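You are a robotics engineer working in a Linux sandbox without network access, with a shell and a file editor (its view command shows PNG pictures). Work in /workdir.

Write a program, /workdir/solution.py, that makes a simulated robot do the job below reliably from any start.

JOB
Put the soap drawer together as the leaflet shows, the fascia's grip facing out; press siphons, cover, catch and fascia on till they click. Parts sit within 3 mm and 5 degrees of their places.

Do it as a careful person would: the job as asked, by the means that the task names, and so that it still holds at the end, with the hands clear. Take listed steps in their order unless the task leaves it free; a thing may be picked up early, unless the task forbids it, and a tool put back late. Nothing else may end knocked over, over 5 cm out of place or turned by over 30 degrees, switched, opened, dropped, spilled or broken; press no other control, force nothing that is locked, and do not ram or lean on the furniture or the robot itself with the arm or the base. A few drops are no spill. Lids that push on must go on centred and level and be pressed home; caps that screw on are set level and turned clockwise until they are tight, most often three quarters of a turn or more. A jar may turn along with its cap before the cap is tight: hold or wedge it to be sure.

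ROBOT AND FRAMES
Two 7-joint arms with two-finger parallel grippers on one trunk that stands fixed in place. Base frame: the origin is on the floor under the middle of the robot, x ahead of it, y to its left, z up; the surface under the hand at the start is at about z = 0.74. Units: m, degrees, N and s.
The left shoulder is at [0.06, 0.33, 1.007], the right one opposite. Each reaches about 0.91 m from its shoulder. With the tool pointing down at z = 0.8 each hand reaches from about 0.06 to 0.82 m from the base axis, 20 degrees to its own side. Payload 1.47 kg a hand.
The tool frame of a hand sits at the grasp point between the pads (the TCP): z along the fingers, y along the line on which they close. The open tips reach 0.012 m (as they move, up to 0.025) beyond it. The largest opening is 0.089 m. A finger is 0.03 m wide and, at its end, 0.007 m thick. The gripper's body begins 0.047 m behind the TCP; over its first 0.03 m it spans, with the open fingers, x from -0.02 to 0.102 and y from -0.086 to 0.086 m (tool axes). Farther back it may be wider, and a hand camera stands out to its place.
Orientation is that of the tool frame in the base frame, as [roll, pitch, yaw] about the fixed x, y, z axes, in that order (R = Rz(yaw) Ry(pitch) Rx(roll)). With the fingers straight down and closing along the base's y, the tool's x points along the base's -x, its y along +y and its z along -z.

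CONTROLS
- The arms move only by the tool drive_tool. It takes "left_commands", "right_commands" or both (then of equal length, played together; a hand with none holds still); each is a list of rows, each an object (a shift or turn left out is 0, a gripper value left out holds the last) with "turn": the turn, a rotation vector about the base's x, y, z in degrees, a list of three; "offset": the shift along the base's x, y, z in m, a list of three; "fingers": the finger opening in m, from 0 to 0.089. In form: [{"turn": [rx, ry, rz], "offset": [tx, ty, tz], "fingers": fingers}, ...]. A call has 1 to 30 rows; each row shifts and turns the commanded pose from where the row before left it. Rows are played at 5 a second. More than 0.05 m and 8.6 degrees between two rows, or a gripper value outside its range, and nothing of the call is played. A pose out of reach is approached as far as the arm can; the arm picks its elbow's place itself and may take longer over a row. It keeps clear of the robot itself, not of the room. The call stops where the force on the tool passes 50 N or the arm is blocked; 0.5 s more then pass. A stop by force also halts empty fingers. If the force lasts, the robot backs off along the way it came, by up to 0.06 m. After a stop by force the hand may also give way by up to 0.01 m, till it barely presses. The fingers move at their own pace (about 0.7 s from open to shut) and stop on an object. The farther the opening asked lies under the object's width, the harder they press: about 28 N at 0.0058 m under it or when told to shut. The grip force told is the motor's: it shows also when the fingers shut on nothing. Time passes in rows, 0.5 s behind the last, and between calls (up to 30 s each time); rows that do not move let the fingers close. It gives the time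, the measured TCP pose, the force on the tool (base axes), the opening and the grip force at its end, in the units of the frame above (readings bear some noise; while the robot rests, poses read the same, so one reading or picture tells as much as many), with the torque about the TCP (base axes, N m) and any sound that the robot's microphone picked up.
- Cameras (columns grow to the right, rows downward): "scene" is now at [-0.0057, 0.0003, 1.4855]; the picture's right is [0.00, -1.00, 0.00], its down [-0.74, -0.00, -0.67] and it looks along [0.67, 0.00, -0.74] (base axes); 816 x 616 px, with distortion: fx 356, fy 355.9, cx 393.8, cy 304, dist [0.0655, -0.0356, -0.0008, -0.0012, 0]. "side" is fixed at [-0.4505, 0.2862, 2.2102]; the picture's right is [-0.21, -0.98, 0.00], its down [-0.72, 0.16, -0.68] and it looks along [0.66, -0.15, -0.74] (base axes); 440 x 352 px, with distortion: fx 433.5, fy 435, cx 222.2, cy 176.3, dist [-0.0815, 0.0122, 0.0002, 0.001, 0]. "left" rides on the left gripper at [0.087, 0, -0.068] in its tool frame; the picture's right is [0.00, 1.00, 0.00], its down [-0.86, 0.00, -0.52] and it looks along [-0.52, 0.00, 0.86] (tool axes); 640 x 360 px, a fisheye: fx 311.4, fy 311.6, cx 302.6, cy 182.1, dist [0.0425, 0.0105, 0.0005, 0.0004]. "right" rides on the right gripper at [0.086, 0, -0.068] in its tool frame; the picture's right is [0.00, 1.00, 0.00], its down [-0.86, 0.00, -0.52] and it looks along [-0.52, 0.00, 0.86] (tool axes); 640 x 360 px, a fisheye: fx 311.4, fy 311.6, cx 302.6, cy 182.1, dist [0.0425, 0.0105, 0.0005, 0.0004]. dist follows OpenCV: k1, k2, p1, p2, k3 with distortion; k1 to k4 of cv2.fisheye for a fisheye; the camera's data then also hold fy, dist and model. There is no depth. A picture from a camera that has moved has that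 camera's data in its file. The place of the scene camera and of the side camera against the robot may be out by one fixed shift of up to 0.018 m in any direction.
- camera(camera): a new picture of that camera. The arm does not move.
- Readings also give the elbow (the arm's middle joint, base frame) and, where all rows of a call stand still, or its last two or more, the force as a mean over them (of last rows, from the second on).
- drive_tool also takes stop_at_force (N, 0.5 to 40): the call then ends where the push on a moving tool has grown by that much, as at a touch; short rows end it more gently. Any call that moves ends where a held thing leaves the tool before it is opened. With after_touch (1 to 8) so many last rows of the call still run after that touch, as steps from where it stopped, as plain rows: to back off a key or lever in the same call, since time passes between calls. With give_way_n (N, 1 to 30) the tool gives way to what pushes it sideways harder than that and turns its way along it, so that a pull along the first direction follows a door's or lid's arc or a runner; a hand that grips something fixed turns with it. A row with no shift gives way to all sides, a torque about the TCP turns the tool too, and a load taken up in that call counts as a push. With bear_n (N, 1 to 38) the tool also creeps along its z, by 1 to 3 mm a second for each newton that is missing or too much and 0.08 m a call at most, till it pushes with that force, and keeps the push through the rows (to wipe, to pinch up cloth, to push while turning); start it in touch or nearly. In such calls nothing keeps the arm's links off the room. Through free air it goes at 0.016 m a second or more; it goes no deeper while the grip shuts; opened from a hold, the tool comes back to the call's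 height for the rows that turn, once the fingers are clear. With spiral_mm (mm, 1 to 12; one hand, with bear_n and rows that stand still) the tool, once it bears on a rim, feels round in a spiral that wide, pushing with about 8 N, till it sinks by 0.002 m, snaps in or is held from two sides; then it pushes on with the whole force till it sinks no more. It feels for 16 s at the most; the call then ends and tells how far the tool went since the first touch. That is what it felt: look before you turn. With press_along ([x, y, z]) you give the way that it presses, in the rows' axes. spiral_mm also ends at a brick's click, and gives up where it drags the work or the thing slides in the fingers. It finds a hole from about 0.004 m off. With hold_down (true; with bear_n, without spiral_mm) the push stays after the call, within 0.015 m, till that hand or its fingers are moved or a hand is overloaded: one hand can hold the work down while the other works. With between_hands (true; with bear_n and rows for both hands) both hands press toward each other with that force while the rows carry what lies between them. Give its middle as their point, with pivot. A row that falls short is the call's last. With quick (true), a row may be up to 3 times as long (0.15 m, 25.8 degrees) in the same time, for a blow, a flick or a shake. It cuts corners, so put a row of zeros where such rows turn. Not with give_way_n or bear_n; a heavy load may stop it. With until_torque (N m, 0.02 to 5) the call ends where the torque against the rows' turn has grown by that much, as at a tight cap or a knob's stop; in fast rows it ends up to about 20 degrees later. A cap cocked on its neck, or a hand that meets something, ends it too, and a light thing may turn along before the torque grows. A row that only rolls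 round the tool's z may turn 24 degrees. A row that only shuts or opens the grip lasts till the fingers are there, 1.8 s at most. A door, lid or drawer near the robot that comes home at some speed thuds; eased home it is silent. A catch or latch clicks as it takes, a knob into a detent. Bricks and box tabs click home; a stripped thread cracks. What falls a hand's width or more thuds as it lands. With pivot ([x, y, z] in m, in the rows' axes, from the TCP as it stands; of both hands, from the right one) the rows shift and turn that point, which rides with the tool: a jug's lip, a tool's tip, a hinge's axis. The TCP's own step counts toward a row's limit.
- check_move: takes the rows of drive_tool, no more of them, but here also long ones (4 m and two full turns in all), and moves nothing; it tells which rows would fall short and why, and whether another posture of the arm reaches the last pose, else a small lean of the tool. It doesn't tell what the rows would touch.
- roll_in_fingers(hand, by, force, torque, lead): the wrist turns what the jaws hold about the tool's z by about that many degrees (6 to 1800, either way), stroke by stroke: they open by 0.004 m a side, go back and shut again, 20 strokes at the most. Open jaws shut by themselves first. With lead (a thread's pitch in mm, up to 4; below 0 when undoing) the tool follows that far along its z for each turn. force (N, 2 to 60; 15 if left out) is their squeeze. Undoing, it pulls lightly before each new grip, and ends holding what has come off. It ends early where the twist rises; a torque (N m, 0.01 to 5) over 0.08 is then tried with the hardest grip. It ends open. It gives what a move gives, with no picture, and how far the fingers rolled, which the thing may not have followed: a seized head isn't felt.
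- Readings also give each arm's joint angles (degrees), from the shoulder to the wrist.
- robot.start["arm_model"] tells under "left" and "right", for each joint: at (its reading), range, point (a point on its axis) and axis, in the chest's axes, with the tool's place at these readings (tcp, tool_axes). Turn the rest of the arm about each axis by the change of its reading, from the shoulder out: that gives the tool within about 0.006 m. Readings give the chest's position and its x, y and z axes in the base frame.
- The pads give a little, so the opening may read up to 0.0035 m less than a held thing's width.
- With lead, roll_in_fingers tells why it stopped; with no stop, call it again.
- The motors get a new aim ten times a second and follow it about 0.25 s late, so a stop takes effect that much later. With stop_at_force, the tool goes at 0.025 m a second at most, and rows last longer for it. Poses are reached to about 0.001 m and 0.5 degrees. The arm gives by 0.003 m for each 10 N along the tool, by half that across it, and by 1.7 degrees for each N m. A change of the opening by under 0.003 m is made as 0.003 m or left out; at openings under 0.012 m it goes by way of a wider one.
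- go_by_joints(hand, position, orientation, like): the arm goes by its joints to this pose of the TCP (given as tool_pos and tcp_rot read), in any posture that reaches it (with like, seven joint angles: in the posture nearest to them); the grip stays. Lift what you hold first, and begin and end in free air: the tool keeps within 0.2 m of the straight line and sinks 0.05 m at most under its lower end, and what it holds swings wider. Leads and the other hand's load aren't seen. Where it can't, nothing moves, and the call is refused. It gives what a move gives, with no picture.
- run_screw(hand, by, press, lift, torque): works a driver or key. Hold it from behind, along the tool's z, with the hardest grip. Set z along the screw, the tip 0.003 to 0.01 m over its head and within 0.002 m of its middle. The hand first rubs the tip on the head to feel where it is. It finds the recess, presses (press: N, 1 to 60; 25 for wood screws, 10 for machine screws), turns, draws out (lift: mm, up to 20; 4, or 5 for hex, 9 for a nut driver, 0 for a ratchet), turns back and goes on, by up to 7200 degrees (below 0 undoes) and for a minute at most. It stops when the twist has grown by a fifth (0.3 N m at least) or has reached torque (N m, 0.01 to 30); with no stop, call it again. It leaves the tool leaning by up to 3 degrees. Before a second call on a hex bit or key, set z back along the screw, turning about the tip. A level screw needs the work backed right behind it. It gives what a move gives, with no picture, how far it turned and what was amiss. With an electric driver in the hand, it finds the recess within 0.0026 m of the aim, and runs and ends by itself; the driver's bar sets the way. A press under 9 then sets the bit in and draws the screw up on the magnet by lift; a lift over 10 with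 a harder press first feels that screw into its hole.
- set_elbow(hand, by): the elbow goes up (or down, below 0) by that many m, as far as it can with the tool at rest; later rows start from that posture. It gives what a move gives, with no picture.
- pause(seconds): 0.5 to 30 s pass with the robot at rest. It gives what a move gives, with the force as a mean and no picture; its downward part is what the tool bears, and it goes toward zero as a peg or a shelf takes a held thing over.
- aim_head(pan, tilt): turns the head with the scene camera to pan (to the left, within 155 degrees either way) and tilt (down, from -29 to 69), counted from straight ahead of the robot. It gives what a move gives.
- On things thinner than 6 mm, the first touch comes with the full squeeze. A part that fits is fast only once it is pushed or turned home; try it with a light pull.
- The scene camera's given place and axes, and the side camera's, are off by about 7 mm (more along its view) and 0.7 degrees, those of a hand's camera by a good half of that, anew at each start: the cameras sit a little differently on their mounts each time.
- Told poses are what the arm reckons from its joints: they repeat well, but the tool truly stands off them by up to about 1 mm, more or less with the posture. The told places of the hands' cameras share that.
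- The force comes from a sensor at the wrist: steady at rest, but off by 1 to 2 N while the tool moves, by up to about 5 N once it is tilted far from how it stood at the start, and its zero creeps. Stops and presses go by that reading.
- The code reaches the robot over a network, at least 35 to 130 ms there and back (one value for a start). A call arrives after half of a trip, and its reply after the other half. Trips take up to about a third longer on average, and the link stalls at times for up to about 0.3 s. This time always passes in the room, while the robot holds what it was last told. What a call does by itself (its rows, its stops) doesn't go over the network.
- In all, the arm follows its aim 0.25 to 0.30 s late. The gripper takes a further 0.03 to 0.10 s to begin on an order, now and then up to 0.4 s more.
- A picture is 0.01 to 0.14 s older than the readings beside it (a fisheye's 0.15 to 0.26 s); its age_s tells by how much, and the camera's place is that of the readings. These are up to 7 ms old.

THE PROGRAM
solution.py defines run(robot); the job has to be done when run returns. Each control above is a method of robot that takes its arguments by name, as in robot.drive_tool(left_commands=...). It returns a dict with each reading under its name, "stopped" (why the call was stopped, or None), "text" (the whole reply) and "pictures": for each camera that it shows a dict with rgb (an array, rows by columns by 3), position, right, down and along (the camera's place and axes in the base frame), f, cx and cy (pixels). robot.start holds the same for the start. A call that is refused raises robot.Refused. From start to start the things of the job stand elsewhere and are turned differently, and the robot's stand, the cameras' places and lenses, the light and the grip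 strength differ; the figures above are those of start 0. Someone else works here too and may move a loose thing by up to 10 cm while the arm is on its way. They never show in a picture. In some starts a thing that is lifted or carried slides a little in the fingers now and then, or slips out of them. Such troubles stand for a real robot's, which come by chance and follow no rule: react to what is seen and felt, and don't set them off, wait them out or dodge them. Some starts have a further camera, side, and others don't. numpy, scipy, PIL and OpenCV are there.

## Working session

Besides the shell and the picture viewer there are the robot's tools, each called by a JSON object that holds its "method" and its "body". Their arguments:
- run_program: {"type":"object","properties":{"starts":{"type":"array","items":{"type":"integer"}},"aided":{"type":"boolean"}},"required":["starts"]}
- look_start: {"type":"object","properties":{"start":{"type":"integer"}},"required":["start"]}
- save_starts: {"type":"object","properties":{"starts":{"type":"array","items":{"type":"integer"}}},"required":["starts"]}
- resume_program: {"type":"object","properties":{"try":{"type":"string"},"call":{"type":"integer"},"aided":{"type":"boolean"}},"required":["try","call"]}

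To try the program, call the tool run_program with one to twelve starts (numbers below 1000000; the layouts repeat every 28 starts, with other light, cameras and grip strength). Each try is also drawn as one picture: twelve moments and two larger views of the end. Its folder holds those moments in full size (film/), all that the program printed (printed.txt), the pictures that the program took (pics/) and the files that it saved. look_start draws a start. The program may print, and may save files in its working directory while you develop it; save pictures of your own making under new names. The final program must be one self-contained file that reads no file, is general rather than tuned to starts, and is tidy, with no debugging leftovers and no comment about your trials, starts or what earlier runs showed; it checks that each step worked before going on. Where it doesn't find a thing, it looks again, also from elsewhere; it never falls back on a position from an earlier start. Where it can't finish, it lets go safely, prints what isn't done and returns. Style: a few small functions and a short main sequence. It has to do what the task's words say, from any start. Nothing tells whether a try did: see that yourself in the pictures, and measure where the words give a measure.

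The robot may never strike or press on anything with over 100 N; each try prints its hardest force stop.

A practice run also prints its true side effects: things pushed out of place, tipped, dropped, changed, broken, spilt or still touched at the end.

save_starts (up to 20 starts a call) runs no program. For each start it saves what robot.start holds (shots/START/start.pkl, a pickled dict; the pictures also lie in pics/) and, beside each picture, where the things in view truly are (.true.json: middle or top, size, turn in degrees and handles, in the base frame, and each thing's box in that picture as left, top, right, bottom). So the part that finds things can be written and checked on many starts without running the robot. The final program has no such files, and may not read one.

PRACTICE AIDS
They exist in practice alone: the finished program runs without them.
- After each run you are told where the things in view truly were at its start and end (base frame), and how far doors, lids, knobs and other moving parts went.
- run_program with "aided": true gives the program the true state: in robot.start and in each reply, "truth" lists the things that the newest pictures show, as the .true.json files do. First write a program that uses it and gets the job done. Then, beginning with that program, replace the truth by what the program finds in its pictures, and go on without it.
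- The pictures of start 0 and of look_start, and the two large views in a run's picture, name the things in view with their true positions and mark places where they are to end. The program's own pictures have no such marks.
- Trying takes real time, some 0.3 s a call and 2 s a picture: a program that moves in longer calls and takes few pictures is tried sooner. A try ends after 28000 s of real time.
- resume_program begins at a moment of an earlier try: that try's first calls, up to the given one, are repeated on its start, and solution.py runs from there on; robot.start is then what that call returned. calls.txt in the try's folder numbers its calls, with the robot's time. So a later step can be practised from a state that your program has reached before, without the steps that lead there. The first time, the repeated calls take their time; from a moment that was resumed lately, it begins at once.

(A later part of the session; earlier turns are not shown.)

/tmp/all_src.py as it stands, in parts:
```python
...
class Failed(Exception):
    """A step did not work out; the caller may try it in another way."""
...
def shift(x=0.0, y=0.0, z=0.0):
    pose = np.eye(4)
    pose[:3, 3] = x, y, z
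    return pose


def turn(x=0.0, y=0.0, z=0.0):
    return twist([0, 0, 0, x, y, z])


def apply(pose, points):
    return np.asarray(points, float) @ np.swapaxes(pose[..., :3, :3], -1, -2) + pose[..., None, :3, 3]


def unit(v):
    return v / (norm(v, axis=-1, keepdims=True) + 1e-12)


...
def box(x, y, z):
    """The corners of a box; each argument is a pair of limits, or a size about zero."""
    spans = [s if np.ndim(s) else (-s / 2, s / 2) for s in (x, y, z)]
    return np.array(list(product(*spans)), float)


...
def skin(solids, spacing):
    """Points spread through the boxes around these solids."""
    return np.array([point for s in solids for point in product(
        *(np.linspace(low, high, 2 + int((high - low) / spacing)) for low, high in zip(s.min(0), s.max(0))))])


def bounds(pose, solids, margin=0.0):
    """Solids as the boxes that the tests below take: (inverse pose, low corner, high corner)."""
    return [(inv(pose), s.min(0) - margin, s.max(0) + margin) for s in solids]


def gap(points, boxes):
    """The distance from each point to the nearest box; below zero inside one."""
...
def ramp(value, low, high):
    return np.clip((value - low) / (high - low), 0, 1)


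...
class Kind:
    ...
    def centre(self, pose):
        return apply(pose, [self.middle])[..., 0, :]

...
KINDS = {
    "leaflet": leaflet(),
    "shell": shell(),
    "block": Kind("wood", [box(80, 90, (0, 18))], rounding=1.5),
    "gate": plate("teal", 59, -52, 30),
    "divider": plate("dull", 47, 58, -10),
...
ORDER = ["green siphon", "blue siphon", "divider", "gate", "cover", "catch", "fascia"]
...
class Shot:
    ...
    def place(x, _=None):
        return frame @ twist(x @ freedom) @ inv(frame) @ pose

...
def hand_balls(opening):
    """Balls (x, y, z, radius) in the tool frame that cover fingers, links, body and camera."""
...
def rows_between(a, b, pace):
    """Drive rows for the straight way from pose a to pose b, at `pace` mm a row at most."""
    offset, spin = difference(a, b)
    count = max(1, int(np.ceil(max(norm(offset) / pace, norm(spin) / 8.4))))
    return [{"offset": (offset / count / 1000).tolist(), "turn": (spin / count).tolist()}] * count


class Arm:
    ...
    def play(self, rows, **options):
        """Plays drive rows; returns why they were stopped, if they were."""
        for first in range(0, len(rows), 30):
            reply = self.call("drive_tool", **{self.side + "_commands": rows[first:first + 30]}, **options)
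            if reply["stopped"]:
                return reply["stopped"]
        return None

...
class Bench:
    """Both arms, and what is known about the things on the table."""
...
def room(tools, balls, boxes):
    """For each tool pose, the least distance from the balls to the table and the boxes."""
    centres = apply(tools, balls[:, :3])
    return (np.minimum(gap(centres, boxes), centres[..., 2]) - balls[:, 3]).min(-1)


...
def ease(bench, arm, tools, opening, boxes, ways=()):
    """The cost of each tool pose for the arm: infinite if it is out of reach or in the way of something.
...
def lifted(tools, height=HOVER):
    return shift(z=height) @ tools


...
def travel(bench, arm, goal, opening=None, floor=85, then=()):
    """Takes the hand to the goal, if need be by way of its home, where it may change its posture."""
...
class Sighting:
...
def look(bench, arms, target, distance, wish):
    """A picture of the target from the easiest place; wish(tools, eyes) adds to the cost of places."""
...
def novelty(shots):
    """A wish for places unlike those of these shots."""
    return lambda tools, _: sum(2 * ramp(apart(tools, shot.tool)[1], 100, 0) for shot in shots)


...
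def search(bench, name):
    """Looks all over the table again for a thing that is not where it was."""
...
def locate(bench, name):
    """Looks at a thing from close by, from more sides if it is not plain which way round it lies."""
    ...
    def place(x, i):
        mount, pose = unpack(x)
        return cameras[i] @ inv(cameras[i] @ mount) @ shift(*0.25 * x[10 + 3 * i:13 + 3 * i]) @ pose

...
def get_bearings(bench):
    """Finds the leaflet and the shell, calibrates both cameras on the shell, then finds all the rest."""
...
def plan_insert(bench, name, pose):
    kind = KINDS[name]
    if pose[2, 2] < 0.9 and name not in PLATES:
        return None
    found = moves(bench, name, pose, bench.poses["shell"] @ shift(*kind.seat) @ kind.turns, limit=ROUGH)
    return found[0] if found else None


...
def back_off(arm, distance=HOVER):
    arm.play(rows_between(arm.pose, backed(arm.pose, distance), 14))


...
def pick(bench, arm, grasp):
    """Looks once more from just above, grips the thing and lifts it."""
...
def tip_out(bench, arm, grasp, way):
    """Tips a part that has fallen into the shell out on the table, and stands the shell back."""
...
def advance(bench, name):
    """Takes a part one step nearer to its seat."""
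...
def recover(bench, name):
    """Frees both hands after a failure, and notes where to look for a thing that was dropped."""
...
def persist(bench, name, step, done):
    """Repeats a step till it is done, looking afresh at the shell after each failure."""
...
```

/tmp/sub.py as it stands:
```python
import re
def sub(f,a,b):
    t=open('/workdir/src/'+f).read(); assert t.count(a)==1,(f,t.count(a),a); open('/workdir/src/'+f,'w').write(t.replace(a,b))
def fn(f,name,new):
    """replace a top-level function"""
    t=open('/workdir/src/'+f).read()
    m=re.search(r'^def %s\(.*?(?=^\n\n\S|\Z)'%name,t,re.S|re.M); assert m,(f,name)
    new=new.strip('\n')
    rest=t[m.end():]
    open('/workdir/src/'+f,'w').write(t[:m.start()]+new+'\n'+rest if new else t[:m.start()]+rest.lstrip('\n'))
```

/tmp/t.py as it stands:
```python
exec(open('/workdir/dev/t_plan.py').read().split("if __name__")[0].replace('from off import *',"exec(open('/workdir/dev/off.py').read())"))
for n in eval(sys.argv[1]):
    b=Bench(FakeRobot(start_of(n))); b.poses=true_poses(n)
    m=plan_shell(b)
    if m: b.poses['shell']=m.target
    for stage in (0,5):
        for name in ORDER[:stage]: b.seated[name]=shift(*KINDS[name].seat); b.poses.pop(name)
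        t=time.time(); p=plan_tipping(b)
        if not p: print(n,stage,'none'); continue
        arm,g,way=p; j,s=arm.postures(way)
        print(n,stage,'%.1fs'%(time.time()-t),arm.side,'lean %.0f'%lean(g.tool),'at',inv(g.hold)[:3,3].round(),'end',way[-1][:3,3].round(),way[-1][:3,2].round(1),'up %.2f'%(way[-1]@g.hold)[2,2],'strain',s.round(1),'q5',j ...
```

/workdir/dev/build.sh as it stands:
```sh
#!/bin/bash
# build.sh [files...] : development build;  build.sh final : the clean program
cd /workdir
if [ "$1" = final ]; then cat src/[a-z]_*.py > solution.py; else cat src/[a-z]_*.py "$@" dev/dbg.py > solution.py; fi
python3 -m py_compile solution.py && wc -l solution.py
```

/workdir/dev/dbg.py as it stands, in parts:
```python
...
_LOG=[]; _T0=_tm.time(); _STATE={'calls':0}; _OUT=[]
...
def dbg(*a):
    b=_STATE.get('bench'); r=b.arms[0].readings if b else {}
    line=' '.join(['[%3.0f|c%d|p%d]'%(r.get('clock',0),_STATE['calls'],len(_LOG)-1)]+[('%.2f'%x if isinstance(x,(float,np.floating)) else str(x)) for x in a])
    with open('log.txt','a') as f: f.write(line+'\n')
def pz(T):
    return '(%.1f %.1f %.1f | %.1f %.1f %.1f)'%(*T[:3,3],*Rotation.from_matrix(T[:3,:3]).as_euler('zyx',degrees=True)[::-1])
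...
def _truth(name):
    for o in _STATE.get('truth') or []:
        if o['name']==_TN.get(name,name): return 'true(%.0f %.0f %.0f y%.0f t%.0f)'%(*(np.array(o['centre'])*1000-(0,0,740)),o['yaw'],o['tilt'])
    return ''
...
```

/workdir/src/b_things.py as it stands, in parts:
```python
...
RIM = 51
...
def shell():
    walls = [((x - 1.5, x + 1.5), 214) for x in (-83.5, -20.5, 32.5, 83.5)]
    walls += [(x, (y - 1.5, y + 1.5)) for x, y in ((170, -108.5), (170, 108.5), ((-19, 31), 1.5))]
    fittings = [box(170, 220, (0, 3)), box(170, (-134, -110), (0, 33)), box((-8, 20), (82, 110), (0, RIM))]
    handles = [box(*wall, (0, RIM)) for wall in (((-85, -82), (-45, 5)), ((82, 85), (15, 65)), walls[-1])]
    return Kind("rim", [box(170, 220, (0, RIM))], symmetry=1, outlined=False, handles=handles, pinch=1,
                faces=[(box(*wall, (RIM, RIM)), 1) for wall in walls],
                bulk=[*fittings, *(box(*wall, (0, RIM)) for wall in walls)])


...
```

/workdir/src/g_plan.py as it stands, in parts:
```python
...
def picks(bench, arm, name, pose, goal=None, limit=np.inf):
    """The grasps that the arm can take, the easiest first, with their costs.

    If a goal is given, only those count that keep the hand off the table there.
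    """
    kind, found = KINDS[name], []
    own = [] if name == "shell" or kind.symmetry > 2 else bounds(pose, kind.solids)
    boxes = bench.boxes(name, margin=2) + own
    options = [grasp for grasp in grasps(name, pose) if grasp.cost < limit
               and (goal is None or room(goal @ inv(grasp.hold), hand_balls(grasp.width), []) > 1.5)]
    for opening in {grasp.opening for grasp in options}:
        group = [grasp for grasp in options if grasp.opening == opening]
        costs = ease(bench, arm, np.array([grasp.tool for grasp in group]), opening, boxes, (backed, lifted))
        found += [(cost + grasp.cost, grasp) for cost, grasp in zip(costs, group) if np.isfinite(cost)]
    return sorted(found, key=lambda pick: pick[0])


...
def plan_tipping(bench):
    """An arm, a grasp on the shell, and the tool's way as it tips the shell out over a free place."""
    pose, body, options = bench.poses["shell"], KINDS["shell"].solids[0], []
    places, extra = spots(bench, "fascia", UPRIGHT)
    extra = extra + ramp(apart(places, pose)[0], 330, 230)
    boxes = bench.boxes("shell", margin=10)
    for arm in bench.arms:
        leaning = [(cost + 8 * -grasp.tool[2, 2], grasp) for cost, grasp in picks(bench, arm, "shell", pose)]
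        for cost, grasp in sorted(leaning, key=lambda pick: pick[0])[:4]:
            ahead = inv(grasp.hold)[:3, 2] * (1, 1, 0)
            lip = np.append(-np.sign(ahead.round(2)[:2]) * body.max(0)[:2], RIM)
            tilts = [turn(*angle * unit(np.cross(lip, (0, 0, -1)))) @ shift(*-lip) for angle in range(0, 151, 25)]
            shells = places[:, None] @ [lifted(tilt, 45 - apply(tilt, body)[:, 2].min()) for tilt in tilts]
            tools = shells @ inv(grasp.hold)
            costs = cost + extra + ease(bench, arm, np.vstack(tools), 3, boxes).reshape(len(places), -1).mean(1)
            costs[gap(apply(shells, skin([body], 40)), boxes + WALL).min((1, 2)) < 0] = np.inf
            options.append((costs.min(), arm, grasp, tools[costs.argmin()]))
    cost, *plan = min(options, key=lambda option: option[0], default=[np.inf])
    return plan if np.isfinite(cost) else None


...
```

```bash
cd /workdir/dev; cat > /tmp/e1.py <<'EOF'
exec(open('/tmp/sub.py').read())
sub('b_things.py','''(((-85, -82), (-45, 5)), ((82, 85), (15, 65)), walls[-1])]''','''(((-85, -82), (-35, 5)), ((82, 85), (5, 45)), walls[-1])]''')
sub('b_things.py','''handles=handles, pinch=1,
''','''handles=handles, pinch=1, depth=30,
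''')
sub('b_things.py','''box((-8, 20), (82, 110), (0, RIM))]''','''box((-8, 20), (82, 110), (0, RIM))]
    fittings += [box((x - 2, x + 2), (y - 6, y + 6), (0, 48)) for x, y in ((-80, 30), (-24, 30), (36, -10), (80, -10))]
    fittings += [box((0, 12), (y - 6, y + 6), (0, 38)) for y in (-52, 42)]''')
sub('g_plan.py','''own = [] if name == "shell" or kind.symmetry > 2 else bounds(pose, kind.solids)''','''own = [] if kind.symmetry > 2 else bounds(pose, kind.bulk)''')
sub('g_plan.py','''        leaning = [(cost + 8 * -grasp.tool[2, 2], grasp) for cost, grasp in picks(bench, arm, "shell", pose)]
''','''        leaning = [(cost - 8 * grasp.tool[2, 2], grasp) for cost, grasp in picks(bench, arm, "shell", pose)
                   if -0.9 < grasp.tool[2, 2] < -0.7]
''')
sub('g_plan.py','''np.append(-np.sign(ahead''','''np.append(np.sign(ahead''')
EOF
python3 /tmp/e1.py; bash build.sh; (python3 - "[0,5,7,11,14]" < /tmp/t.py > /tmp/o1 & python3 - "[2,9,16,21,24]" < /tmp/t.py > /tmp/o2; wait; cat /tmp/o1 /tmp/o2 | cut -c1-230)
```

```text
1685 solution.py
0 0 none
0 5 4.6s right lean 45 at [84. 42. 49.] end [ 488. -342.  123.] [-0.5  0.8  0.3] up -0.87 strain [1.1 0.1 0.  0.1 0.1 0.3 0.2] q5 [-41. -23.   6.  28.  38.  41.  49.] q6 [ 69.  57.  57.  72.  93. 113. 134.]
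5 0 4.1s left lean 45 at [84. 42. 49.] end [416. 581. 123.] [-0.  -1.   0.3] up -0.87 strain [0.1 0.  0.  0.1 0.2 0.3 0.3] q5 [-43. -23.   6.  27.  36.  39.  49.] q6 [ 67.  56.  58.  74.  96. 116. 138.]
5 5 4.5s left lean 45 at [84. 42. 49.] end [386. 521. 123.] [-0.  -1.   0.3] up -0.87 strain [0.1 0.  0.  0.1 0.2 0.5 0.4] q5 [-36. -21.   6.  29.  38.  38.  40.] q6 [ 71.  60.  58.  71.  92. 109. 126.]
7 0 none
7 5 4.2s right lean 45 at [84. 42. 49.] end [ 266. -109.  123.] [-0.  -1.   0.3] up -0.87 strain [ 0.3  6.  14.1  5.6  2.3  2.3  0.9] q5 [ 31.  16.  -4. -22. -26. -24. -37.] q6 [ 71.  69.  73.  84.  98. 112. 153.]
11 0 none
11 5 none
14 0 none
14 5 none
2 0 none
2 5 2.6s left lean 45 at [84. 42. 49.] end [553. 245. 123.] [-0.5 -0.8  0.3] up -0.87 strain [0.1 0.  0.  0.1 0.1 0.2 0.5] q5 [-37. -21.   6.  31.  45.  51.  60.] q6 [ 75.  62.  57.  69.  89. 109. 128.]
9 0 none
9 5 none
16 0 4.6s left lean 45 at [84. 42. 49.] end [386. 521. 123.] [-0.  -1.   0.3] up -0.87 strain [0.1 0.  0.  0.1 0.2 0.4 0.4] q5 [-36. -21.   6.  29.  38.  38.  40.] q6 [ 71.  60.  58.  71.  92. 109. 126.]
16 5 4.0s left lean 45 at [84. 42. 49.] end [422. 522. 123.] [ 0.5 -0.8  0.3] up -0.87 strain [0.  0.  0.  0.1 0.2 0.5 0.8] q5 [-25. -15.   5.  37.  59.  63.  58.] q6 [ 91.  71.  55.  53.  72.  93. 106.]
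21 0 none
21 5 4.3s right lean 45 at [84. 42. 49.] end [ 488. -222.  123.] [-0.5  0.8  0.3] up -0.87 strain [1.2 0.  0.  0.1 0.2 0.3 0.3] q5 [-34. -20.   6.  33.  47.  52.  55.] q6 [ 78.  63.  55.  64.  84. 104. 122.]
24 0 none
24 5 4.1s right lean 45 at [84. 42. 49.] end [ 584. -461.  123.] [0.  1.  0.3] up -0.87 strain [0.1 0.  0.  0.1 0.2 0.2 0.8] q5 [-35. -19.   6.  32.  47.  55.  64.] q6 [ 81.  67.  60.  67.  86. 106. 124.]
```

```bash
cd /workdir/dev; cat > /tmp/e1.py <<'EOF'
exec(open('/tmp/sub.py').read())
fn('g_plan.py','plan_tipping','''
def tilts(grasp):
    """The shell's poses as it is tipped over the rim that the fingers point to, that rim over the origin."""
    body = KINDS["shell"].solids[0]
    lip = np.append(np.sign(inv(grasp.hold)[:2, 2].round(2)) * body.max(0)[:2], RIM)
    poses = [turn(*angle * unit(np.cross(lip, (0, 0, -1)))) @ shift(*-lip) for angle in range(0, 151, 25)]
    return np.array([lifted(pose, 45 - min(apply(pose, body)[:, 2].min(), room(pose @ inv(grasp.hold), hand_balls(0), [])))
                     for pose in poses])


def plan_tipping(bench):
    """An arm, a grasp on the shell, and the tool's way as it tips the shell out over a free place."""
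    boxes, options = bench.boxes("shell", margin=10), []
    grid = np.array(list(product(range(400, 601, 50), range(-400, 401, 50), [0])), float)
    crowding = 6 * ramp(gap(grid, bench.boxes()), 180, 40) + abs(grid[:, 1]) / 400
    for arm in bench.arms:
        leaning = [(cost - 8 * grasp.tool[2, 2], grasp) for cost, grasp in picks(bench, arm, "shell", bench.poses["shell"])
                   if -0.9 < grasp.tool[2, 2] < -0.7]
        for (cost, grasp), i in product(sorted(leaning, key=lambda pick: pick[0])[:3], np.argsort(crowding)[:12]):
            shells = shift(*grid[i]) @ np.array([turn(z=yaw) for yaw in range(0, 360, 30)])[:, None] @ tilts(grasp)
            costs = ease(bench, arm, np.vstack(shells) @ inv(grasp.hold), 3, boxes).reshape(len(shells), -1).mean(1)
            costs[gap(apply(shells, skin(KINDS["shell"].solids, 40)), boxes).min((1, 2)) < 0] = np.inf
            options.append((cost + crowding[i] + costs.min(), arm, grasp, shells[costs.argmin()] @ inv(grasp.hold)))
    cost, *plan = min(options, key=lambda option: option[0], default=[np.inf])
    return plan if np.isfinite(cost) else None
''')
EOF
python3 /tmp/e1.py; bash build.sh; (python3 - "[0,5,7,11,14]" < /tmp/t.py > /tmp/o1 & python3 - "[2,9,16,21,24]" < /tmp/t.py > /tmp/o2; wait; cat /tmp/o1 /tmp/o2 | cut -c1-150)
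```

```text
1689 solution.py
0 0 3.9s right lean 28 at [-5.  2. 50.] end [ 398. -222.  233.] [-0.  -0.8  0.5] up -0.87 strain [0.1 0.1 0.1 0.1 0.1 0.2 0.6] q5 [ 32.   4. -27. -43.
0 5 4.4s right lean 45 at [84. 42. 49.] end [ 538. -322.  162.] [-0.5  0.8  0.3] up -0.87 strain [0.1 0.  0.  0.1 0.1 0.2 0.5] q5 [-42. -23.   6.  29.
5 0 4.8s left lean 28 at [17.  2. 50.] end [402. 338. 233.] [-0.  -0.8  0.5] up -0.87 strain [0.1 0.  0.1 0.2 0.2 0.2 0.3] q5 [-24.  -4.  29.  54.  59
5 5 5.1s left lean 45 at [84. 42. 49.] end [457.  95. 162.] [0.5 0.8 0.3] up -0.87 strain [0.1 0.  0.  0.1 0.2 0.3 0.5] q5 [ 28.  16.  -5. -36. -57. -
7 0 5.5s left lean 28 at [-5.  2. 50.] end [402. 322. 233.] [0.  0.8 0.5] up -0.87 strain [0.1 0.  0.1 0.2 0.2 0.2 0.3] q5 [ 25.   4. -30. -53. -58. -
7 5 5.5s right lean 45 at [84. 42. 49.] end [ 534. -481.  162.] [0.  1.  0.3] up -0.87 strain [0.1 0.  0.  0.1 0.1 0.2 0.3] q5 [-36. -21.   6.  32.  4
11 0 4.7s left lean 28 at [-5.  2. 50.] end [402. 272. 233.] [0.  0.8 0.5] up -0.87 strain [0.1 0.  0.1 0.2 0.2 0.2 0.3] q5 [ 28.   4. -29. -48. -52. 
11 5 4.3s left lean 45 at [84. 42. 49.] end [457. 195. 174.] [0.5 0.8 0.3] up -0.87 strain [0.4 0.  0.  0.1 0.3 0.3 0.4] q5 [ 23.  13.  -5. -38. -65. 
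14 0 2.0s left lean 28 at [17.  2. 50.] end [595.  76. 233.] [-0.4 -0.7  0.5] up -0.87 strain [0.  0.  0.  0.1 0.2 0.4 0.6] q5 [-24.  -3.  24.  46.  5
14 5 1.9s left lean 35 at [84. 39. 50.] end [592. 103. 205.] [-0.5 -0.8  0.4] up -0.87 strain [0.1 0.  0.  0.1 0.2 0.3 0.6] q5 [-26.  -9.  16.  41.  5
2 0 4.5s left lean 28 at [17.  2. 50.] end [545. -24. 233.] [-0.4 -0.7  0.5] up -0.87 strain [2.  0.5 0.2 0.2 0.3 0.4 0.6] q5 [-20.  -3.  23.  50.  66
2 5 2.0s left lean 45 at [84. 42. 49.] end [443. 105. 162.] [-0.5 -0.8  0.3] up -0.87 strain [5.9 1.1 0.  0.1 0.2 0.4 0.6] q5 [-27. -16.   5.  37.  57
9 0 3.9s right lean 28 at [17.  2. 50.] end [ 602. -262.  233.] [-0.  -0.8  0.5] up -0.87 strain [0.  0.  0.  0.2 0.2 0.3 0.5] q5 [ 26.   3. -26. -47.
9 5 3.9s right lean 45 at [-84. -32.  49.] end [ 467. -236.  174.] [ 0.5 -0.8  0.3] up -0.87 strain [1.  0.  0.  0.1 0.3 0.4 0.4] q5 [ 22.  13.  -5. -
16 0 4.5s left lean 28 at [17.  2. 50.] end [398. 262. 233.] [0.  0.8 0.5] up -0.87 strain [0.1 0.  0.1 0.2 0.2 0.2 0.3] q5 [ 28.   4. -28. -48. -51. 
16 5 4.3s right lean 45 at [84. 42. 49.] end [ 484. -481.  174.] [0.  1.  0.3] up -0.87 strain [0.1 0.  0.  0.1 0.1 0.2 0.2] q5 [-36. -21.   6.  32.  
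21 0 4.0s right lean 28 at [-5.  2. 50.] end [ 398. -222.  233.] [-0.  -0.8  0.5] up -0.87 strain [0.1 0.1 0.1 0.1 0.1 0.2 0.7] q5 [ 32.   4. -27. -43
21 5 4.9s right lean 45 at [84. 42. 49.] end [ 538. -172.  162.] [-0.5  0.8  0.3] up -0.87 strain [0.1 0.  0.  0.1 0.2 0.2 0.3] q5 [-33. -19.   6.  33
24 0 5.7s left lean 28 at [-5.  2. 50.] end [398. 378. 233.] [-0.  -0.8  0.5] up -0.87 strain [0.1 0.  0.1 0.2 0.2 0.2 0.3] q5 [-28.  -4.  29.  49.  5
24 5 4.9s right lean 45 at [84. 42. 49.] end [ 534. -481.  162.] [0.  1.  0.3] up -0.87 strain [0.1 0.  0.  0.1 0.1 0.2 0.3] q5 [-36. -21.   6.  32.  
```

```bash
cd /workdir/dev; cat > p_data.py <<'EOF'


def views(bench, name, target, n=3):
    shots = []
    for _ in range(n):
        wish = lambda tools, eyes: novelty(shots)(tools, eyes) + 3 * ramp(unit(eyes - target)[:, 2], 0.95, 0.7)
        shots.append(look(bench, bench.arms, target, 70 + 0.55 * KINDS[name].size, wish))
        _LOG[-1]['case'] = (name, target)
    dbg('CASE', name, target, _truth(name), _truth('shell'))


def ready(bench, name):
    for _ in range(5):
        locate(bench, name)
        if move := plan_insert(bench, name, bench.poses[name]):
            return move
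        advance(bench, name)
    raise Failed('never ready')


def drop(bench, name, rng, where):
    move = ready(bench, name)
    arm, origin = move.arm, bench.poses[name]
    pick(bench, arm, move.grasp)
    shell = bench.poses['shell']
    if where == 'seat':
        pose = shift(*rng.normal(0, 3, 2), RIM + 15 - move.target[2, 3]) @ move.target
    else:
        base = move.target if where == 'shell' else origin
        xy = apply(shell, [(rng.uniform(-75, 75), rng.uniform(-100, 100), 0)])[0][:2] if where == 'shell' else origin[:2, 3] + rng.uniform(-50, 50, 2)
        pose = shift(*xy, 88) @ turn(z=rng.uniform(-20, 20)) @ shift(*-base[:3, 3]) @ base
    tool = pose @ inv(arm.held.hold)
    step = shift(*unit(rng.normal(size=2)) * 30 * (where != 'seat'))
    travel(bench, arm, inv(step) @ tool)
    rows = rows_between(arm.pose, step @ tool, 20)
    rows[0] = {**rows[0], 'fingers': min(88, arm.opening + 20) / 1000}
    arm.held = None
    arm.play(rows + [{'offset': [0, 0, 0]}] * 2)
    back_off(arm)
    dbg('DROPPED', name, where, pose[:3, 3])
    views(bench, name, np.append(pose[:2, 3], 25))


def tip(bench, outer):
    locate(bench, 'shell')
    if outer:
        bench.seated['cover'] = shift(*KINDS['cover'].seat)
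    plan = plan_tipping(bench)
    bench.seated.pop('cover', None)
    if not plan:
        raise Failed('no tipping plan')
    dbg('TIP', plan[0].side, inv(plan[1].hold)[:3, 3], pz(plan[2][-1]))
    tip_out(bench, *plan)
    place = apply(plan[2][0] @ plan[1].hold, [-tilts(plan[1])[0][:3, 3] * (1, 1, 0)])[0] * (1, 1, 0)
    views(bench, 'cover', place, 2)
    dbg('TIPPED', *[n + _truth(n) for n in ORDER[:6]])
    search(bench, 'fascia')
    dbg('AFTER', *[n + _truth(n) for n in ORDER[:6]])


def sides(bench):
    for _ in range(4):
        if 'fascia' in bench.poses and bench.poses['fascia'][2, 2] > 0.9:
            break
        advance(bench, 'fascia')
    pose = bench.poses['fascia']
    target = KINDS['fascia'].centre(pose)
    for side in (1, -1):
        look(bench, bench.arms, target, 150, lambda tools, eyes: -5 * side * (unit(eyes - target) @ pose[:3, 1]))
        _LOG[-1]['case'] = ('side', target)


def run(robot):
    bench = Bench(robot)
    get_bearings(bench)
    persist(bench, "shell", bring_near, lambda: True)
    rng = np.random.default_rng(int(abs(bench.poses['shell'][0, 3]) * 1000))
    seat = lambda name: persist(bench, name, advance, lambda: name in bench.seated.keys() - bench.doubtful)
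    over = lambda: rng.choice(['shell', 'seat'], p=(0.7, 0.3))
    steps = [('green siphon', lambda n: seat(n) if rng.random() < 0.4 else drop(bench, n, rng, over())),
             ('blue siphon', lambda n: seat(n) if rng.random() < 0.25 else drop(bench, n, rng, over())),
             ('divider', lambda n: drop(bench, n, rng, rng.choice(['block', 'shell']))),
             ('gate', lambda n: drop(bench, n, rng, rng.choice(['block', 'shell']))),
             ('shell', lambda n: tip(bench, False)),
             ('catch', lambda n: drop(bench, n, rng, over())),
             ('cover', lambda n: drop(bench, n, rng, over())),
             ('shell', lambda n: tip(bench, True)),
             ('fascia', lambda n: sides(bench)),
             ('fascia', lambda n: drop(bench, n, rng, rng.choice(['block', 'block', 'shell'])))]
    for name, step in steps:
        try:
            step(name)
        except Failed:
            try:
                recover(bench, name)
            except Failed:
                pass
    print('done')
EOF
bash build.sh dev/p_data.py
```

```text
1787 solution.py
```

{"method": "run_program", "body": {"starts": [59,62,64,66,68,69,74,75,76,78,79,82], "aided": true}}

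```text
start 59: the program ran to its end; ended at 613 s after 338 calls; force stops 0; side effects: soap base is still touched; picture: runs/013_start59/film.png
truly, at the start (base frame, m): soap drawer shell middle [0.516, 0.068, 0.766], turned 66.0 degrees; liquid gate middle [0.592, 0.283, 0.778], turned -109.0 degrees; prewash divider middle [0.633, 0.269, 0.778], turned -109.0 degrees; blue siphon middle [0.643, 0.397, 0.75], turned 125.0 degrees; green siphon middle [0.453, -0.18, 0.752], turned -118.0 degrees; softener cover middle [0.622, -0.172, 0.753], turned -69.0 degrees; release catch middle [0.586, -0.332, 0.749], turned -27.0 degrees; drawer fascia middle [0.817, 0.316, 0.751], turned -40.0 degrees; slotted block middle [0.612, 0.276, 0.749], turned -19.0 degrees
truly, at the end (base frame, m): soap drawer shell middle [0.532, 0.07, 0.766], turned 67.0 degrees; liquid gate middle [0.435, 0.055, 0.747], turned -113.0 degrees; prewash divider middle [0.524, 0.287, 0.743], turned 9.0 degrees; blue siphon middle [0.571, 0.059, 0.767], turned 81.0 degrees; green siphon middle [0.485, 0.097, 0.767], turned -66.0 degrees; softener cover middle [0.567, 0.061, 0.801], turned 67.0 degrees; release catch middle [0.798, 0.056, 0.752], turned 109.0 degrees; drawer fascia middle [0.817, 0.316, 0.751], turned -40.0 degrees; slotted block middle [0.612, 0.276, 0.749], turned -19.0 degrees; soap drawer leaflet middle [0.916, -0.015, 0.873], turned -90.0 degrees
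CRASH KeyError('shell')

start 62: the program ran to its end; ended at 910 s after 526 calls; force stops 0; side effects: none; picture: runs/013_start62/film.png
truly, at the start (base frame, m): soap drawer shell middle [0.628, -0.041, 0.766], turned -96.0 degrees; liquid gate middle [0.598, 0.123, 0.778], turned -66.0 degrees; prewash divider middle [0.638, 0.141, 0.778], turned -66.0 degrees; blue siphon middle [0.412, -0.013, 0.75], turned 147.0 degrees; green siphon middle [0.469, -0.217, 0.752], turned -75.0 degrees; softener cover middle [0.733, -0.24, 0.753], turned 134.0 degrees; release catch middle [0.551, -0.291, 0.749], turned -161.0 degrees; drawer fascia middle [0.857, 0.238, 0.751], turned 137.0 degrees; slotted block middle [0.618, 0.132, 0.749], turned 24.0 degrees
truly, at the end (base frame, m): soap drawer shell middle [0.418, 0.13, 0.766], turned -95.0 degrees; liquid gate middle [0.574, 0.203, 0.743], turned -128.0 degrees; prewash divider middle [0.672, -0.101, 0.763], turned -165.0 degrees; blue siphon middle [0.377, 0.127, 0.767], turned 20.0 degrees; green siphon middle [0.471, 0.119, 0.767], turned -171.0 degrees; softener cover middle [0.405, 0.068, 0.764], turned 85.0 degrees; release catch middle [0.499, 0.111, 0.753], turned 159.0 degrees; drawer fascia middle [0.493, 0.168, 0.804], turned -96.0 degrees; slotted block middle [0.618, 0.132, 0.749], turned 24.0 degrees
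Trying again, as the green siphon slipped out of the fingers.
Trying again, as the blue siphon slipped out of the fingers.
done

start 64: the program ran to its end; ended at 719 s after 438 calls; force stops 0; side effects: none; picture: runs/013_start64/film.png
truly, at the start (base frame, m): soap drawer shell middle [0.696, 0.08, 0.766], turned 93.0 degrees; liquid gate middle [0.729, 0.244, 0.778], turned -85.0 degrees; prewash divider middle [0.773, 0.248, 0.778], turned -85.0 degrees; blue siphon middle [0.613, 0.289, 0.75], turned 145.0 degrees; green siphon middle [0.572, -0.214, 0.752], turned 152.0 degrees; softener cover middle [0.738, -0.108, 0.753], turned -55.0 degrees; release catch middle [0.521, -0.016, 0.749], turned -7.0 degrees; drawer fascia middle [0.441, 0.207, 0.751], turned -25.0 degrees; slotted block middle [0.751, 0.246, 0.749], turned 5.0 degrees
truly, at the end (base frame, m): soap drawer shell middle [0.451, -0.137, 0.766], turned 64.0 degrees; liquid gate middle [0.729, 0.244, 0.778], turned -86.0 degrees; prewash divider middle [0.618, 0.145, 0.743], turned -74.0 degrees; blue siphon middle [0.374, -0.096, 0.762], turned 98.0 degrees; green siphon middle [0.405, -0.108, 0.767], turned -149.0 degrees; softener cover middle [0.387, -0.063, 0.805], turned -129.0 degrees; release catch middle [0.449, 0.095, 0.749], turned 58.0 degrees; drawer fascia middle [0.602, -0.247, 0.751], turned 60.0 degrees
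done

start 66: the program ran to its end; ended at 668 s after 366 calls; force stops 0; side effects: soap base is still touched; picture: runs/013_start66/film.png
truly, at the start (base frame, m): soap drawer shell middle [0.453, 0.102, 0.766], turned 63.0 degrees; liquid gate middle [0.683, 0.278, 0.778], turned -103.0 degrees; prewash divider middle [0.726, 0.268, 0.778], turned -103.0 degrees; blue siphon middle [0.866, 0.289, 0.75], turned 160.0 degrees; green siphon middle [0.547, -0.082, 0.752], turned 137.0 degrees; softener cover middle [0.66, -0.299, 0.753], turned 7.0 degrees; release catch middle [0.459, -0.206, 0.749], turned 177.0 degrees; drawer fascia middle [0.475, 0.398, 0.751], turned 33.0 degrees; slotted block middle [0.704, 0.273, 0.749], turned -13.0 degrees
truly, at the end (base frame, m): soap drawer shell middle [0.438, 0.139, 0.79], turned 62.0 degrees; liquid gate middle [0.454, 0.118, 0.804], turned -31.0 degrees; prewash divider middle [0.723, 0.268, 0.778], turned -103.0 degrees; blue siphon middle [0.515, 0.15, 0.786], turned -162.0 degrees; green siphon middle [0.393, 0.17, 0.791], turned -21.0 degrees; softener cover middle [0.662, -0.301, 0.753], turned 7.0 degrees; release catch middle [0.378, 0.189, 0.782], turned 142.0 degrees; drawer fascia middle [0.475, 0.398, 0.751], turned 33.0 degrees; slotted block middle [0.704, 0.273, 0.749], turned -13.0 degrees
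CRASH KeyError('shell')

start 68: the program ran to its end; ended at 1134 s after 561 calls; force stops 0; side effects: none; picture: runs/013_start68/film.png
truly, at the start (base frame, m): soap drawer shell middle [0.452, -0.001, 0.766], turned 96.0 degrees; liquid gate middle [0.609, 0.252, 0.778], turned -119.0 degrees; prewash divider middle [0.648, 0.231, 0.778], turned -119.0 degrees; blue siphon middle [0.917, 0.194, 0.75], turned -162.0 degrees; green siphon middle [0.354, -0.254, 0.752], turned 104.0 degrees; softener cover middle [0.678, -0.048, 0.753], turned -137.0 degrees; release catch middle [0.62, -0.18, 0.749], turned 58.0 degrees; drawer fascia middle [0.734, 0.294, 0.751], turned 108.0 degrees; slotted block middle [0.628, 0.241, 0.749], turned -29.0 degrees
truly, at the end (base frame, m): soap drawer shell middle [0.46, 0.009, 0.766], turned 98.0 degrees; liquid gate middle [0.611, 0.151, 0.746], turned 136.0 degrees; prewash divider middle [0.646, 0.16, 0.743], turned -115.0 degrees; blue siphon middle [0.917, 0.194, 0.75], turned -162.0 degrees; green siphon middle [0.405, 0.007, 0.767], turned -118.0 degrees; softener cover middle [0.49, -0.042, 0.758], turned 99.0 degrees; release catch middle [0.369, -0.174, 0.753], turned -113.0 degrees; drawer fascia middle [0.531, -0.182, 0.776], turned 53.0 degrees; soap drawer leaflet middle [0.876, -0.131, 0.873], turned -90.0 degrees
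Trying again, as the left hand finds no clear way.
Trying again, as the left hand finds no clear way.
Trying again, as the left hand finds no clear way.
Trying again, as the left hand finds no clear way.
Trying again, as the left hand finds no clear way.
Trying again, as the left hand finds no clear way.
Trying again, as the left hand finds no clear way.
Trying again, as the left hand finds no clear way.
Trying again, as the left hand finds no clear way.
Trying again, as the left hand finds no clear way.
Trying again, as the left hand finds no clear way.
Trying again, as the left hand finds no clear way.
Trying again, as the left hand finds no clear way.
Trying again, as the left hand finds no clear way.
Trying again, as the left hand finds no clear way.
Trying again, as the left hand finds no clear way.
done

start 69: the program ran to its end; ended at 660 s after 394 calls; force stops 0; side effects: soap base is still touched; picture: runs/013_start69/film.png
truly, at the start (base frame, m): soap drawer shell middle [0.618, -0.02, 0.766], turned 179.0 degrees; liquid gate middle [0.696, 0.278, 0.778], turned -80.0 degrees; prewash divider middle [0.739, 0.286, 0.778], turned -80.0 degrees; blue siphon middle [0.775, 0.023, 0.75], turned -7.0 degrees; green siphon middle [0.489, -0.186, 0.752], turned 13.0 degrees; softener cover middle [0.748, -0.275, 0.753], turned -34.0 degrees; release catch middle [0.605, -0.214, 0.749], turned -102.0 degrees; drawer fascia middle [0.767, 0.188, 0.751], turned -156.0 degrees; slotted block middle [0.717, 0.282, 0.749], turned 10.0 degrees
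truly, at the end (base frame, m): soap drawer shell middle [0.476, 0.063, 0.789], turned 178.0 degrees; liquid gate middle [0.529, 0.109, 0.771], turned 177.0 degrees; prewash divider middle [0.691, 0.447, 0.743], turned 34.0 degrees; blue siphon middle [0.374, 0.004, 0.758], turned 2.0 degrees; green siphon middle [0.468, 0.009, 0.79], turned 12.0 degrees; softener cover middle [0.463, -0.119, 0.753], turned -23.0 degrees; release catch middle [0.426, 0.08, 0.779], turned 4.0 degrees; drawer fascia middle [0.767, 0.188, 0.751], turned -156.0 degrees; slotted block middle [0.717, 0.281, 0.749], turned 11.0 degrees; soap drawer leaflet middle [0.966, -0.112, 0.873], turned -89.0 degrees
CRASH KeyError('shell')

start 74: the program ran to its end; ended at 819 s after 485 calls; force stops 0; side effects: none; picture: runs/013_start74/film.png
truly, at the start (base frame, m): soap drawer shell middle [0.522, 0.023, 0.766], turned 2.0 degrees; liquid gate middle [0.689, 0.284, 0.778], turned -128.0 degrees; prewash divider middle [0.723, 0.256, 0.778], turned -128.0 degrees; blue siphon middle [0.693, 0.148, 0.75], turned -25.0 degrees; green siphon middle [0.775, 0.046, 0.752], turned 79.0 degrees; softener cover middle [0.719, -0.13, 0.753], turned -137.0 degrees; release catch middle [0.555, -0.181, 0.749], turned -106.0 degrees; drawer fascia middle [0.559, 0.272, 0.751], turned 86.0 degrees; slotted block middle [0.706, 0.27, 0.749], turned -38.0 degrees
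truly, at the end (base frame, m): soap drawer shell middle [0.525, 0.02, 0.766], turned 2.0 degrees; liquid gate middle [0.649, 0.209, 0.746], turned 145.0 degrees; prewash divider middle [0.637, 0.24, 0.743], turned -124.0 degrees; blue siphon middle [0.483, 0.085, 0.762], turned -33.0 degrees; softener cover middle [0.531, -0.02, 0.789], turned 168.0 degrees; release catch middle [0.578, -0.005, 0.757], turned 168.0 degrees; drawer fascia middle [0.472, -0.003, 0.838], turned 23.0 degrees; slotted block middle [0.706, 0.27, 0.749], turned -38.0 degrees
done

start 75: the program ran to its end; ended at 754 s after 446 calls; force stops 1, the hardest at 50 N; side effects: none; picture: runs/013_start75/film.png
truly, at the start (base frame, m): soap drawer shell middle [0.51, -0.05, 0.766], turned 118.0 degrees; liquid gate middle [0.589, 0.239, 0.778], turned -84.0 degrees; prewash divider middle [0.633, 0.244, 0.778], turned -84.0 degrees; blue siphon middle [0.53, 0.158, 0.75], turned -172.0 degrees; green siphon middle [0.711, -0.145, 0.752], turned -48.0 degrees; softener cover middle [0.738, -0.038, 0.753], turned 95.0 degrees; release catch middle [0.525, -0.264, 0.749], turned -37.0 degrees; drawer fascia middle [0.774, 0.25, 0.751], turned 89.0 degrees; slotted block middle [0.611, 0.242, 0.749], turned 6.0 degrees
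truly, at the end (base frame, m): soap drawer shell middle [0.514, -0.052, 0.766], turned 120.0 degrees; liquid gate middle [0.538, -0.039, 0.792], turned 30.0 degrees; prewash divider middle [0.573, 0.349, 0.743], turned 120.0 degrees; green siphon middle [0.504, 0.082, 0.758], turned 140.0 degrees; softener cover middle [0.501, -0.121, 0.765], turned 120.0 degrees; release catch middle [0.44, -0.076, 0.757], turned 120.0 degrees; drawer fascia middle [0.541, -0.128, 0.828], turned 127.0 degrees; soap drawer leaflet middle [0.92, -0.146, 0.873], turned -90.0 degrees; slotted block middle [0.61, 0.242, 0.749], turned 6.0 degrees
done

start 76: the program ran to its end; ended at 925 s after 517 calls; force stops 0; side effects: soap bleach on the floor; picture: runs/013_start76/film.png
truly, at the start (base frame, m): soap drawer shell middle [0.619, 0.108, 0.766], turned -87.0 degrees; liquid gate middle [0.603, 0.409, 0.778], turned -75.0 degrees; prewash divider middle [0.645, 0.42, 0.778], turned -75.0 degrees; blue siphon middle [0.598, 0.277, 0.75], turned 33.0 degrees; green siphon middle [0.642, -0.025, 0.752], turned 85.0 degrees; softener cover middle [0.74, -0.083, 0.753], turned 97.0 degrees; release catch middle [0.702, -0.238, 0.749], turned -117.0 degrees; drawer fascia middle [0.901, 0.272, 0.751], turned 15.0 degrees; slotted block middle [0.624, 0.415, 0.749], turned 15.0 degrees
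truly, at the end (base frame, m): soap drawer shell middle [0.409, 0.098, 0.766], turned -85.0 degrees; liquid gate middle [0.641, 0.238, 0.769], turned -166.0 degrees; prewash divider middle [0.502, -0.252, 0.743], turned -45.0 degrees; blue siphon middle [0.413, -0.288, 0.75], turned 159.0 degrees; green siphon middle [-0.006, -0.919, 0.012], turned 114.0 degrees; softener cover middle [0.548, -0.324, 0.753], turned -25.0 degrees; release catch middle [0.423, -0.349, 0.749], turned -165.0 degrees; drawer fascia middle [0.463, -0.133, 0.776], turned -149.0 degrees; slotted block middle [0.624, 0.415, 0.749], turned 15.0 degrees
done

start 78: the program ran to its end; ended at 662 s after 400 calls; force stops 0; side effects: none; picture: runs/013_start78/film.png
truly, at the start (base frame, m): soap drawer shell middle [0.685, 0.007, 0.766], turned -116.0 degrees; liquid gate middle [0.682, 0.33, 0.778], turned -110.0 degrees; prewash divider middle [0.723, 0.315, 0.778], turned -110.0 degrees; blue siphon middle [0.534, 0.179, 0.75], turned 143.0 degrees; green siphon middle [0.45, 0.111, 0.752], turned 86.0 degrees; softener cover middle [0.518, -0.335, 0.753], turned 40.0 degrees; release catch middle [0.597, -0.212, 0.749], turned -37.0 degrees; drawer fascia middle [0.892, 0.261, 0.751], turned 9.0 degrees; slotted block middle [0.702, 0.323, 0.749], turned -20.0 degrees
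truly, at the end (base frame, m): soap drawer shell middle [0.437, -0.087, 0.766], turned -115.0 degrees; liquid gate middle [0.44, -0.032, 0.747], turned 65.0 degrees; prewash divider middle [0.722, 0.315, 0.778], turned -110.0 degrees; blue siphon middle [0.466, 0.19, 0.75], turned 105.0 degrees; green siphon middle [0.483, -0.116, 0.768], turned 127.0 degrees; softener cover middle [0.541, -0.101, 0.805], turned 34.0 degrees; release catch middle [0.589, -0.143, 0.749], turned -88.0 degrees; drawer fascia middle [0.636, -0.388, 0.752], turned -128.0 degrees
done

start 79: the program ran to its end; ended at 681 s after 387 calls; force stops 0; side effects: soap base is still touched; picture: runs/013_start79/film.png
truly, at the start (base frame, m): soap drawer shell middle [0.637, 0.122, 0.766], turned 108.0 degrees; liquid gate middle [0.512, 0.316, 0.778], turned -77.0 degrees; prewash divider middle [0.555, 0.325, 0.778], turned -77.0 degrees; blue siphon middle [0.39, 0.08, 0.75], turned 15.0 degrees; green siphon middle [0.502, -0.365, 0.752], turned 59.0 degrees; softener cover middle [0.715, -0.267, 0.753], turned 39.0 degrees; release catch middle [0.423, -0.27, 0.749], turned -136.0 degrees; drawer fascia middle [0.825, 0.389, 0.751], turned 2.0 degrees; slotted block middle [0.533, 0.321, 0.749], turned 13.0 degrees
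truly, at the end (base frame, m): soap drawer shell middle [0.553, 0.017, 0.79], turned 138.0 degrees; liquid gate middle [0.464, 0.323, 0.755], turned -34.0 degrees; prewash divider middle [0.457, 0.521, 0.743], turned 16.0 degrees; blue siphon middle [0.575, 0.051, 0.79], turned 42.0 degrees; green siphon middle [0.529, -0.011, 0.808], turned -19.0 degrees; softener cover middle [0.556, 0.073, 0.828], turned -61.0 degrees; release catch middle [0.5, -0.039, 0.781], turned 146.0 degrees; drawer fascia middle [0.825, 0.389, 0.751], turned 2.0 degrees; soap drawer leaflet middle [0.916, -0.063, 0.873], turned -89.0 degrees; slotted block middle [0.533, 0.321, 0.749], turned 13.0 degrees
CRASH KeyError('shell')

start 82: the program ran to its end; ended at 708 s after 390 calls; force stops 0; side effects: soap base is still touched; picture: runs/013_start82/film.png
truly, at the start (base frame, m): soap drawer shell middle [0.594, -0.002, 0.766], turned -168.0 degrees; liquid gate middle [0.63, 0.245, 0.778], turned -69.0 degrees; prewash divider middle [0.671, 0.261, 0.778], turned -69.0 degrees; blue siphon middle [0.805, 0.125, 0.75], turned -120.0 degrees; green siphon middle [0.415, -0.031, 0.752], turned -22.0 degrees; softener cover middle [0.558, -0.319, 0.753], turned 52.0 degrees; release catch middle [0.571, -0.22, 0.749], turned -101.0 degrees; drawer fascia middle [0.782, 0.289, 0.751], turned 104.0 degrees; soap drawer leaflet middle [0.832, -0.168, 0.873], turned -93.0 degrees
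truly, at the end (base frame, m): soap drawer shell middle [0.601, -0.007, 0.789], turned -166.0 degrees; liquid gate middle [0.692, -0.039, 0.743], turned -80.0 degrees; prewash divider middle [0.564, -0.1, 0.792], turned 104.0 degrees; blue siphon middle [0.605, -0.033, 0.777], turned 101.0 degrees; green siphon middle [0.608, -0.061, 0.789], turned 116.0 degrees; softener cover middle [0.555, -0.324, 0.753], turned 61.0 degrees; release catch middle [0.586, 0.002, 0.78], turned -6.0 degrees; drawer fascia middle [0.782, 0.289, 0.751], turned 104.0 degrees; slotted block middle [0.651, 0.253, 0.749], turned 21.0 degrees; soap drawer leaflet middle [0.832, -0.168, 0.873], turned -93.0 degrees
CRASH KeyError('shell')
```

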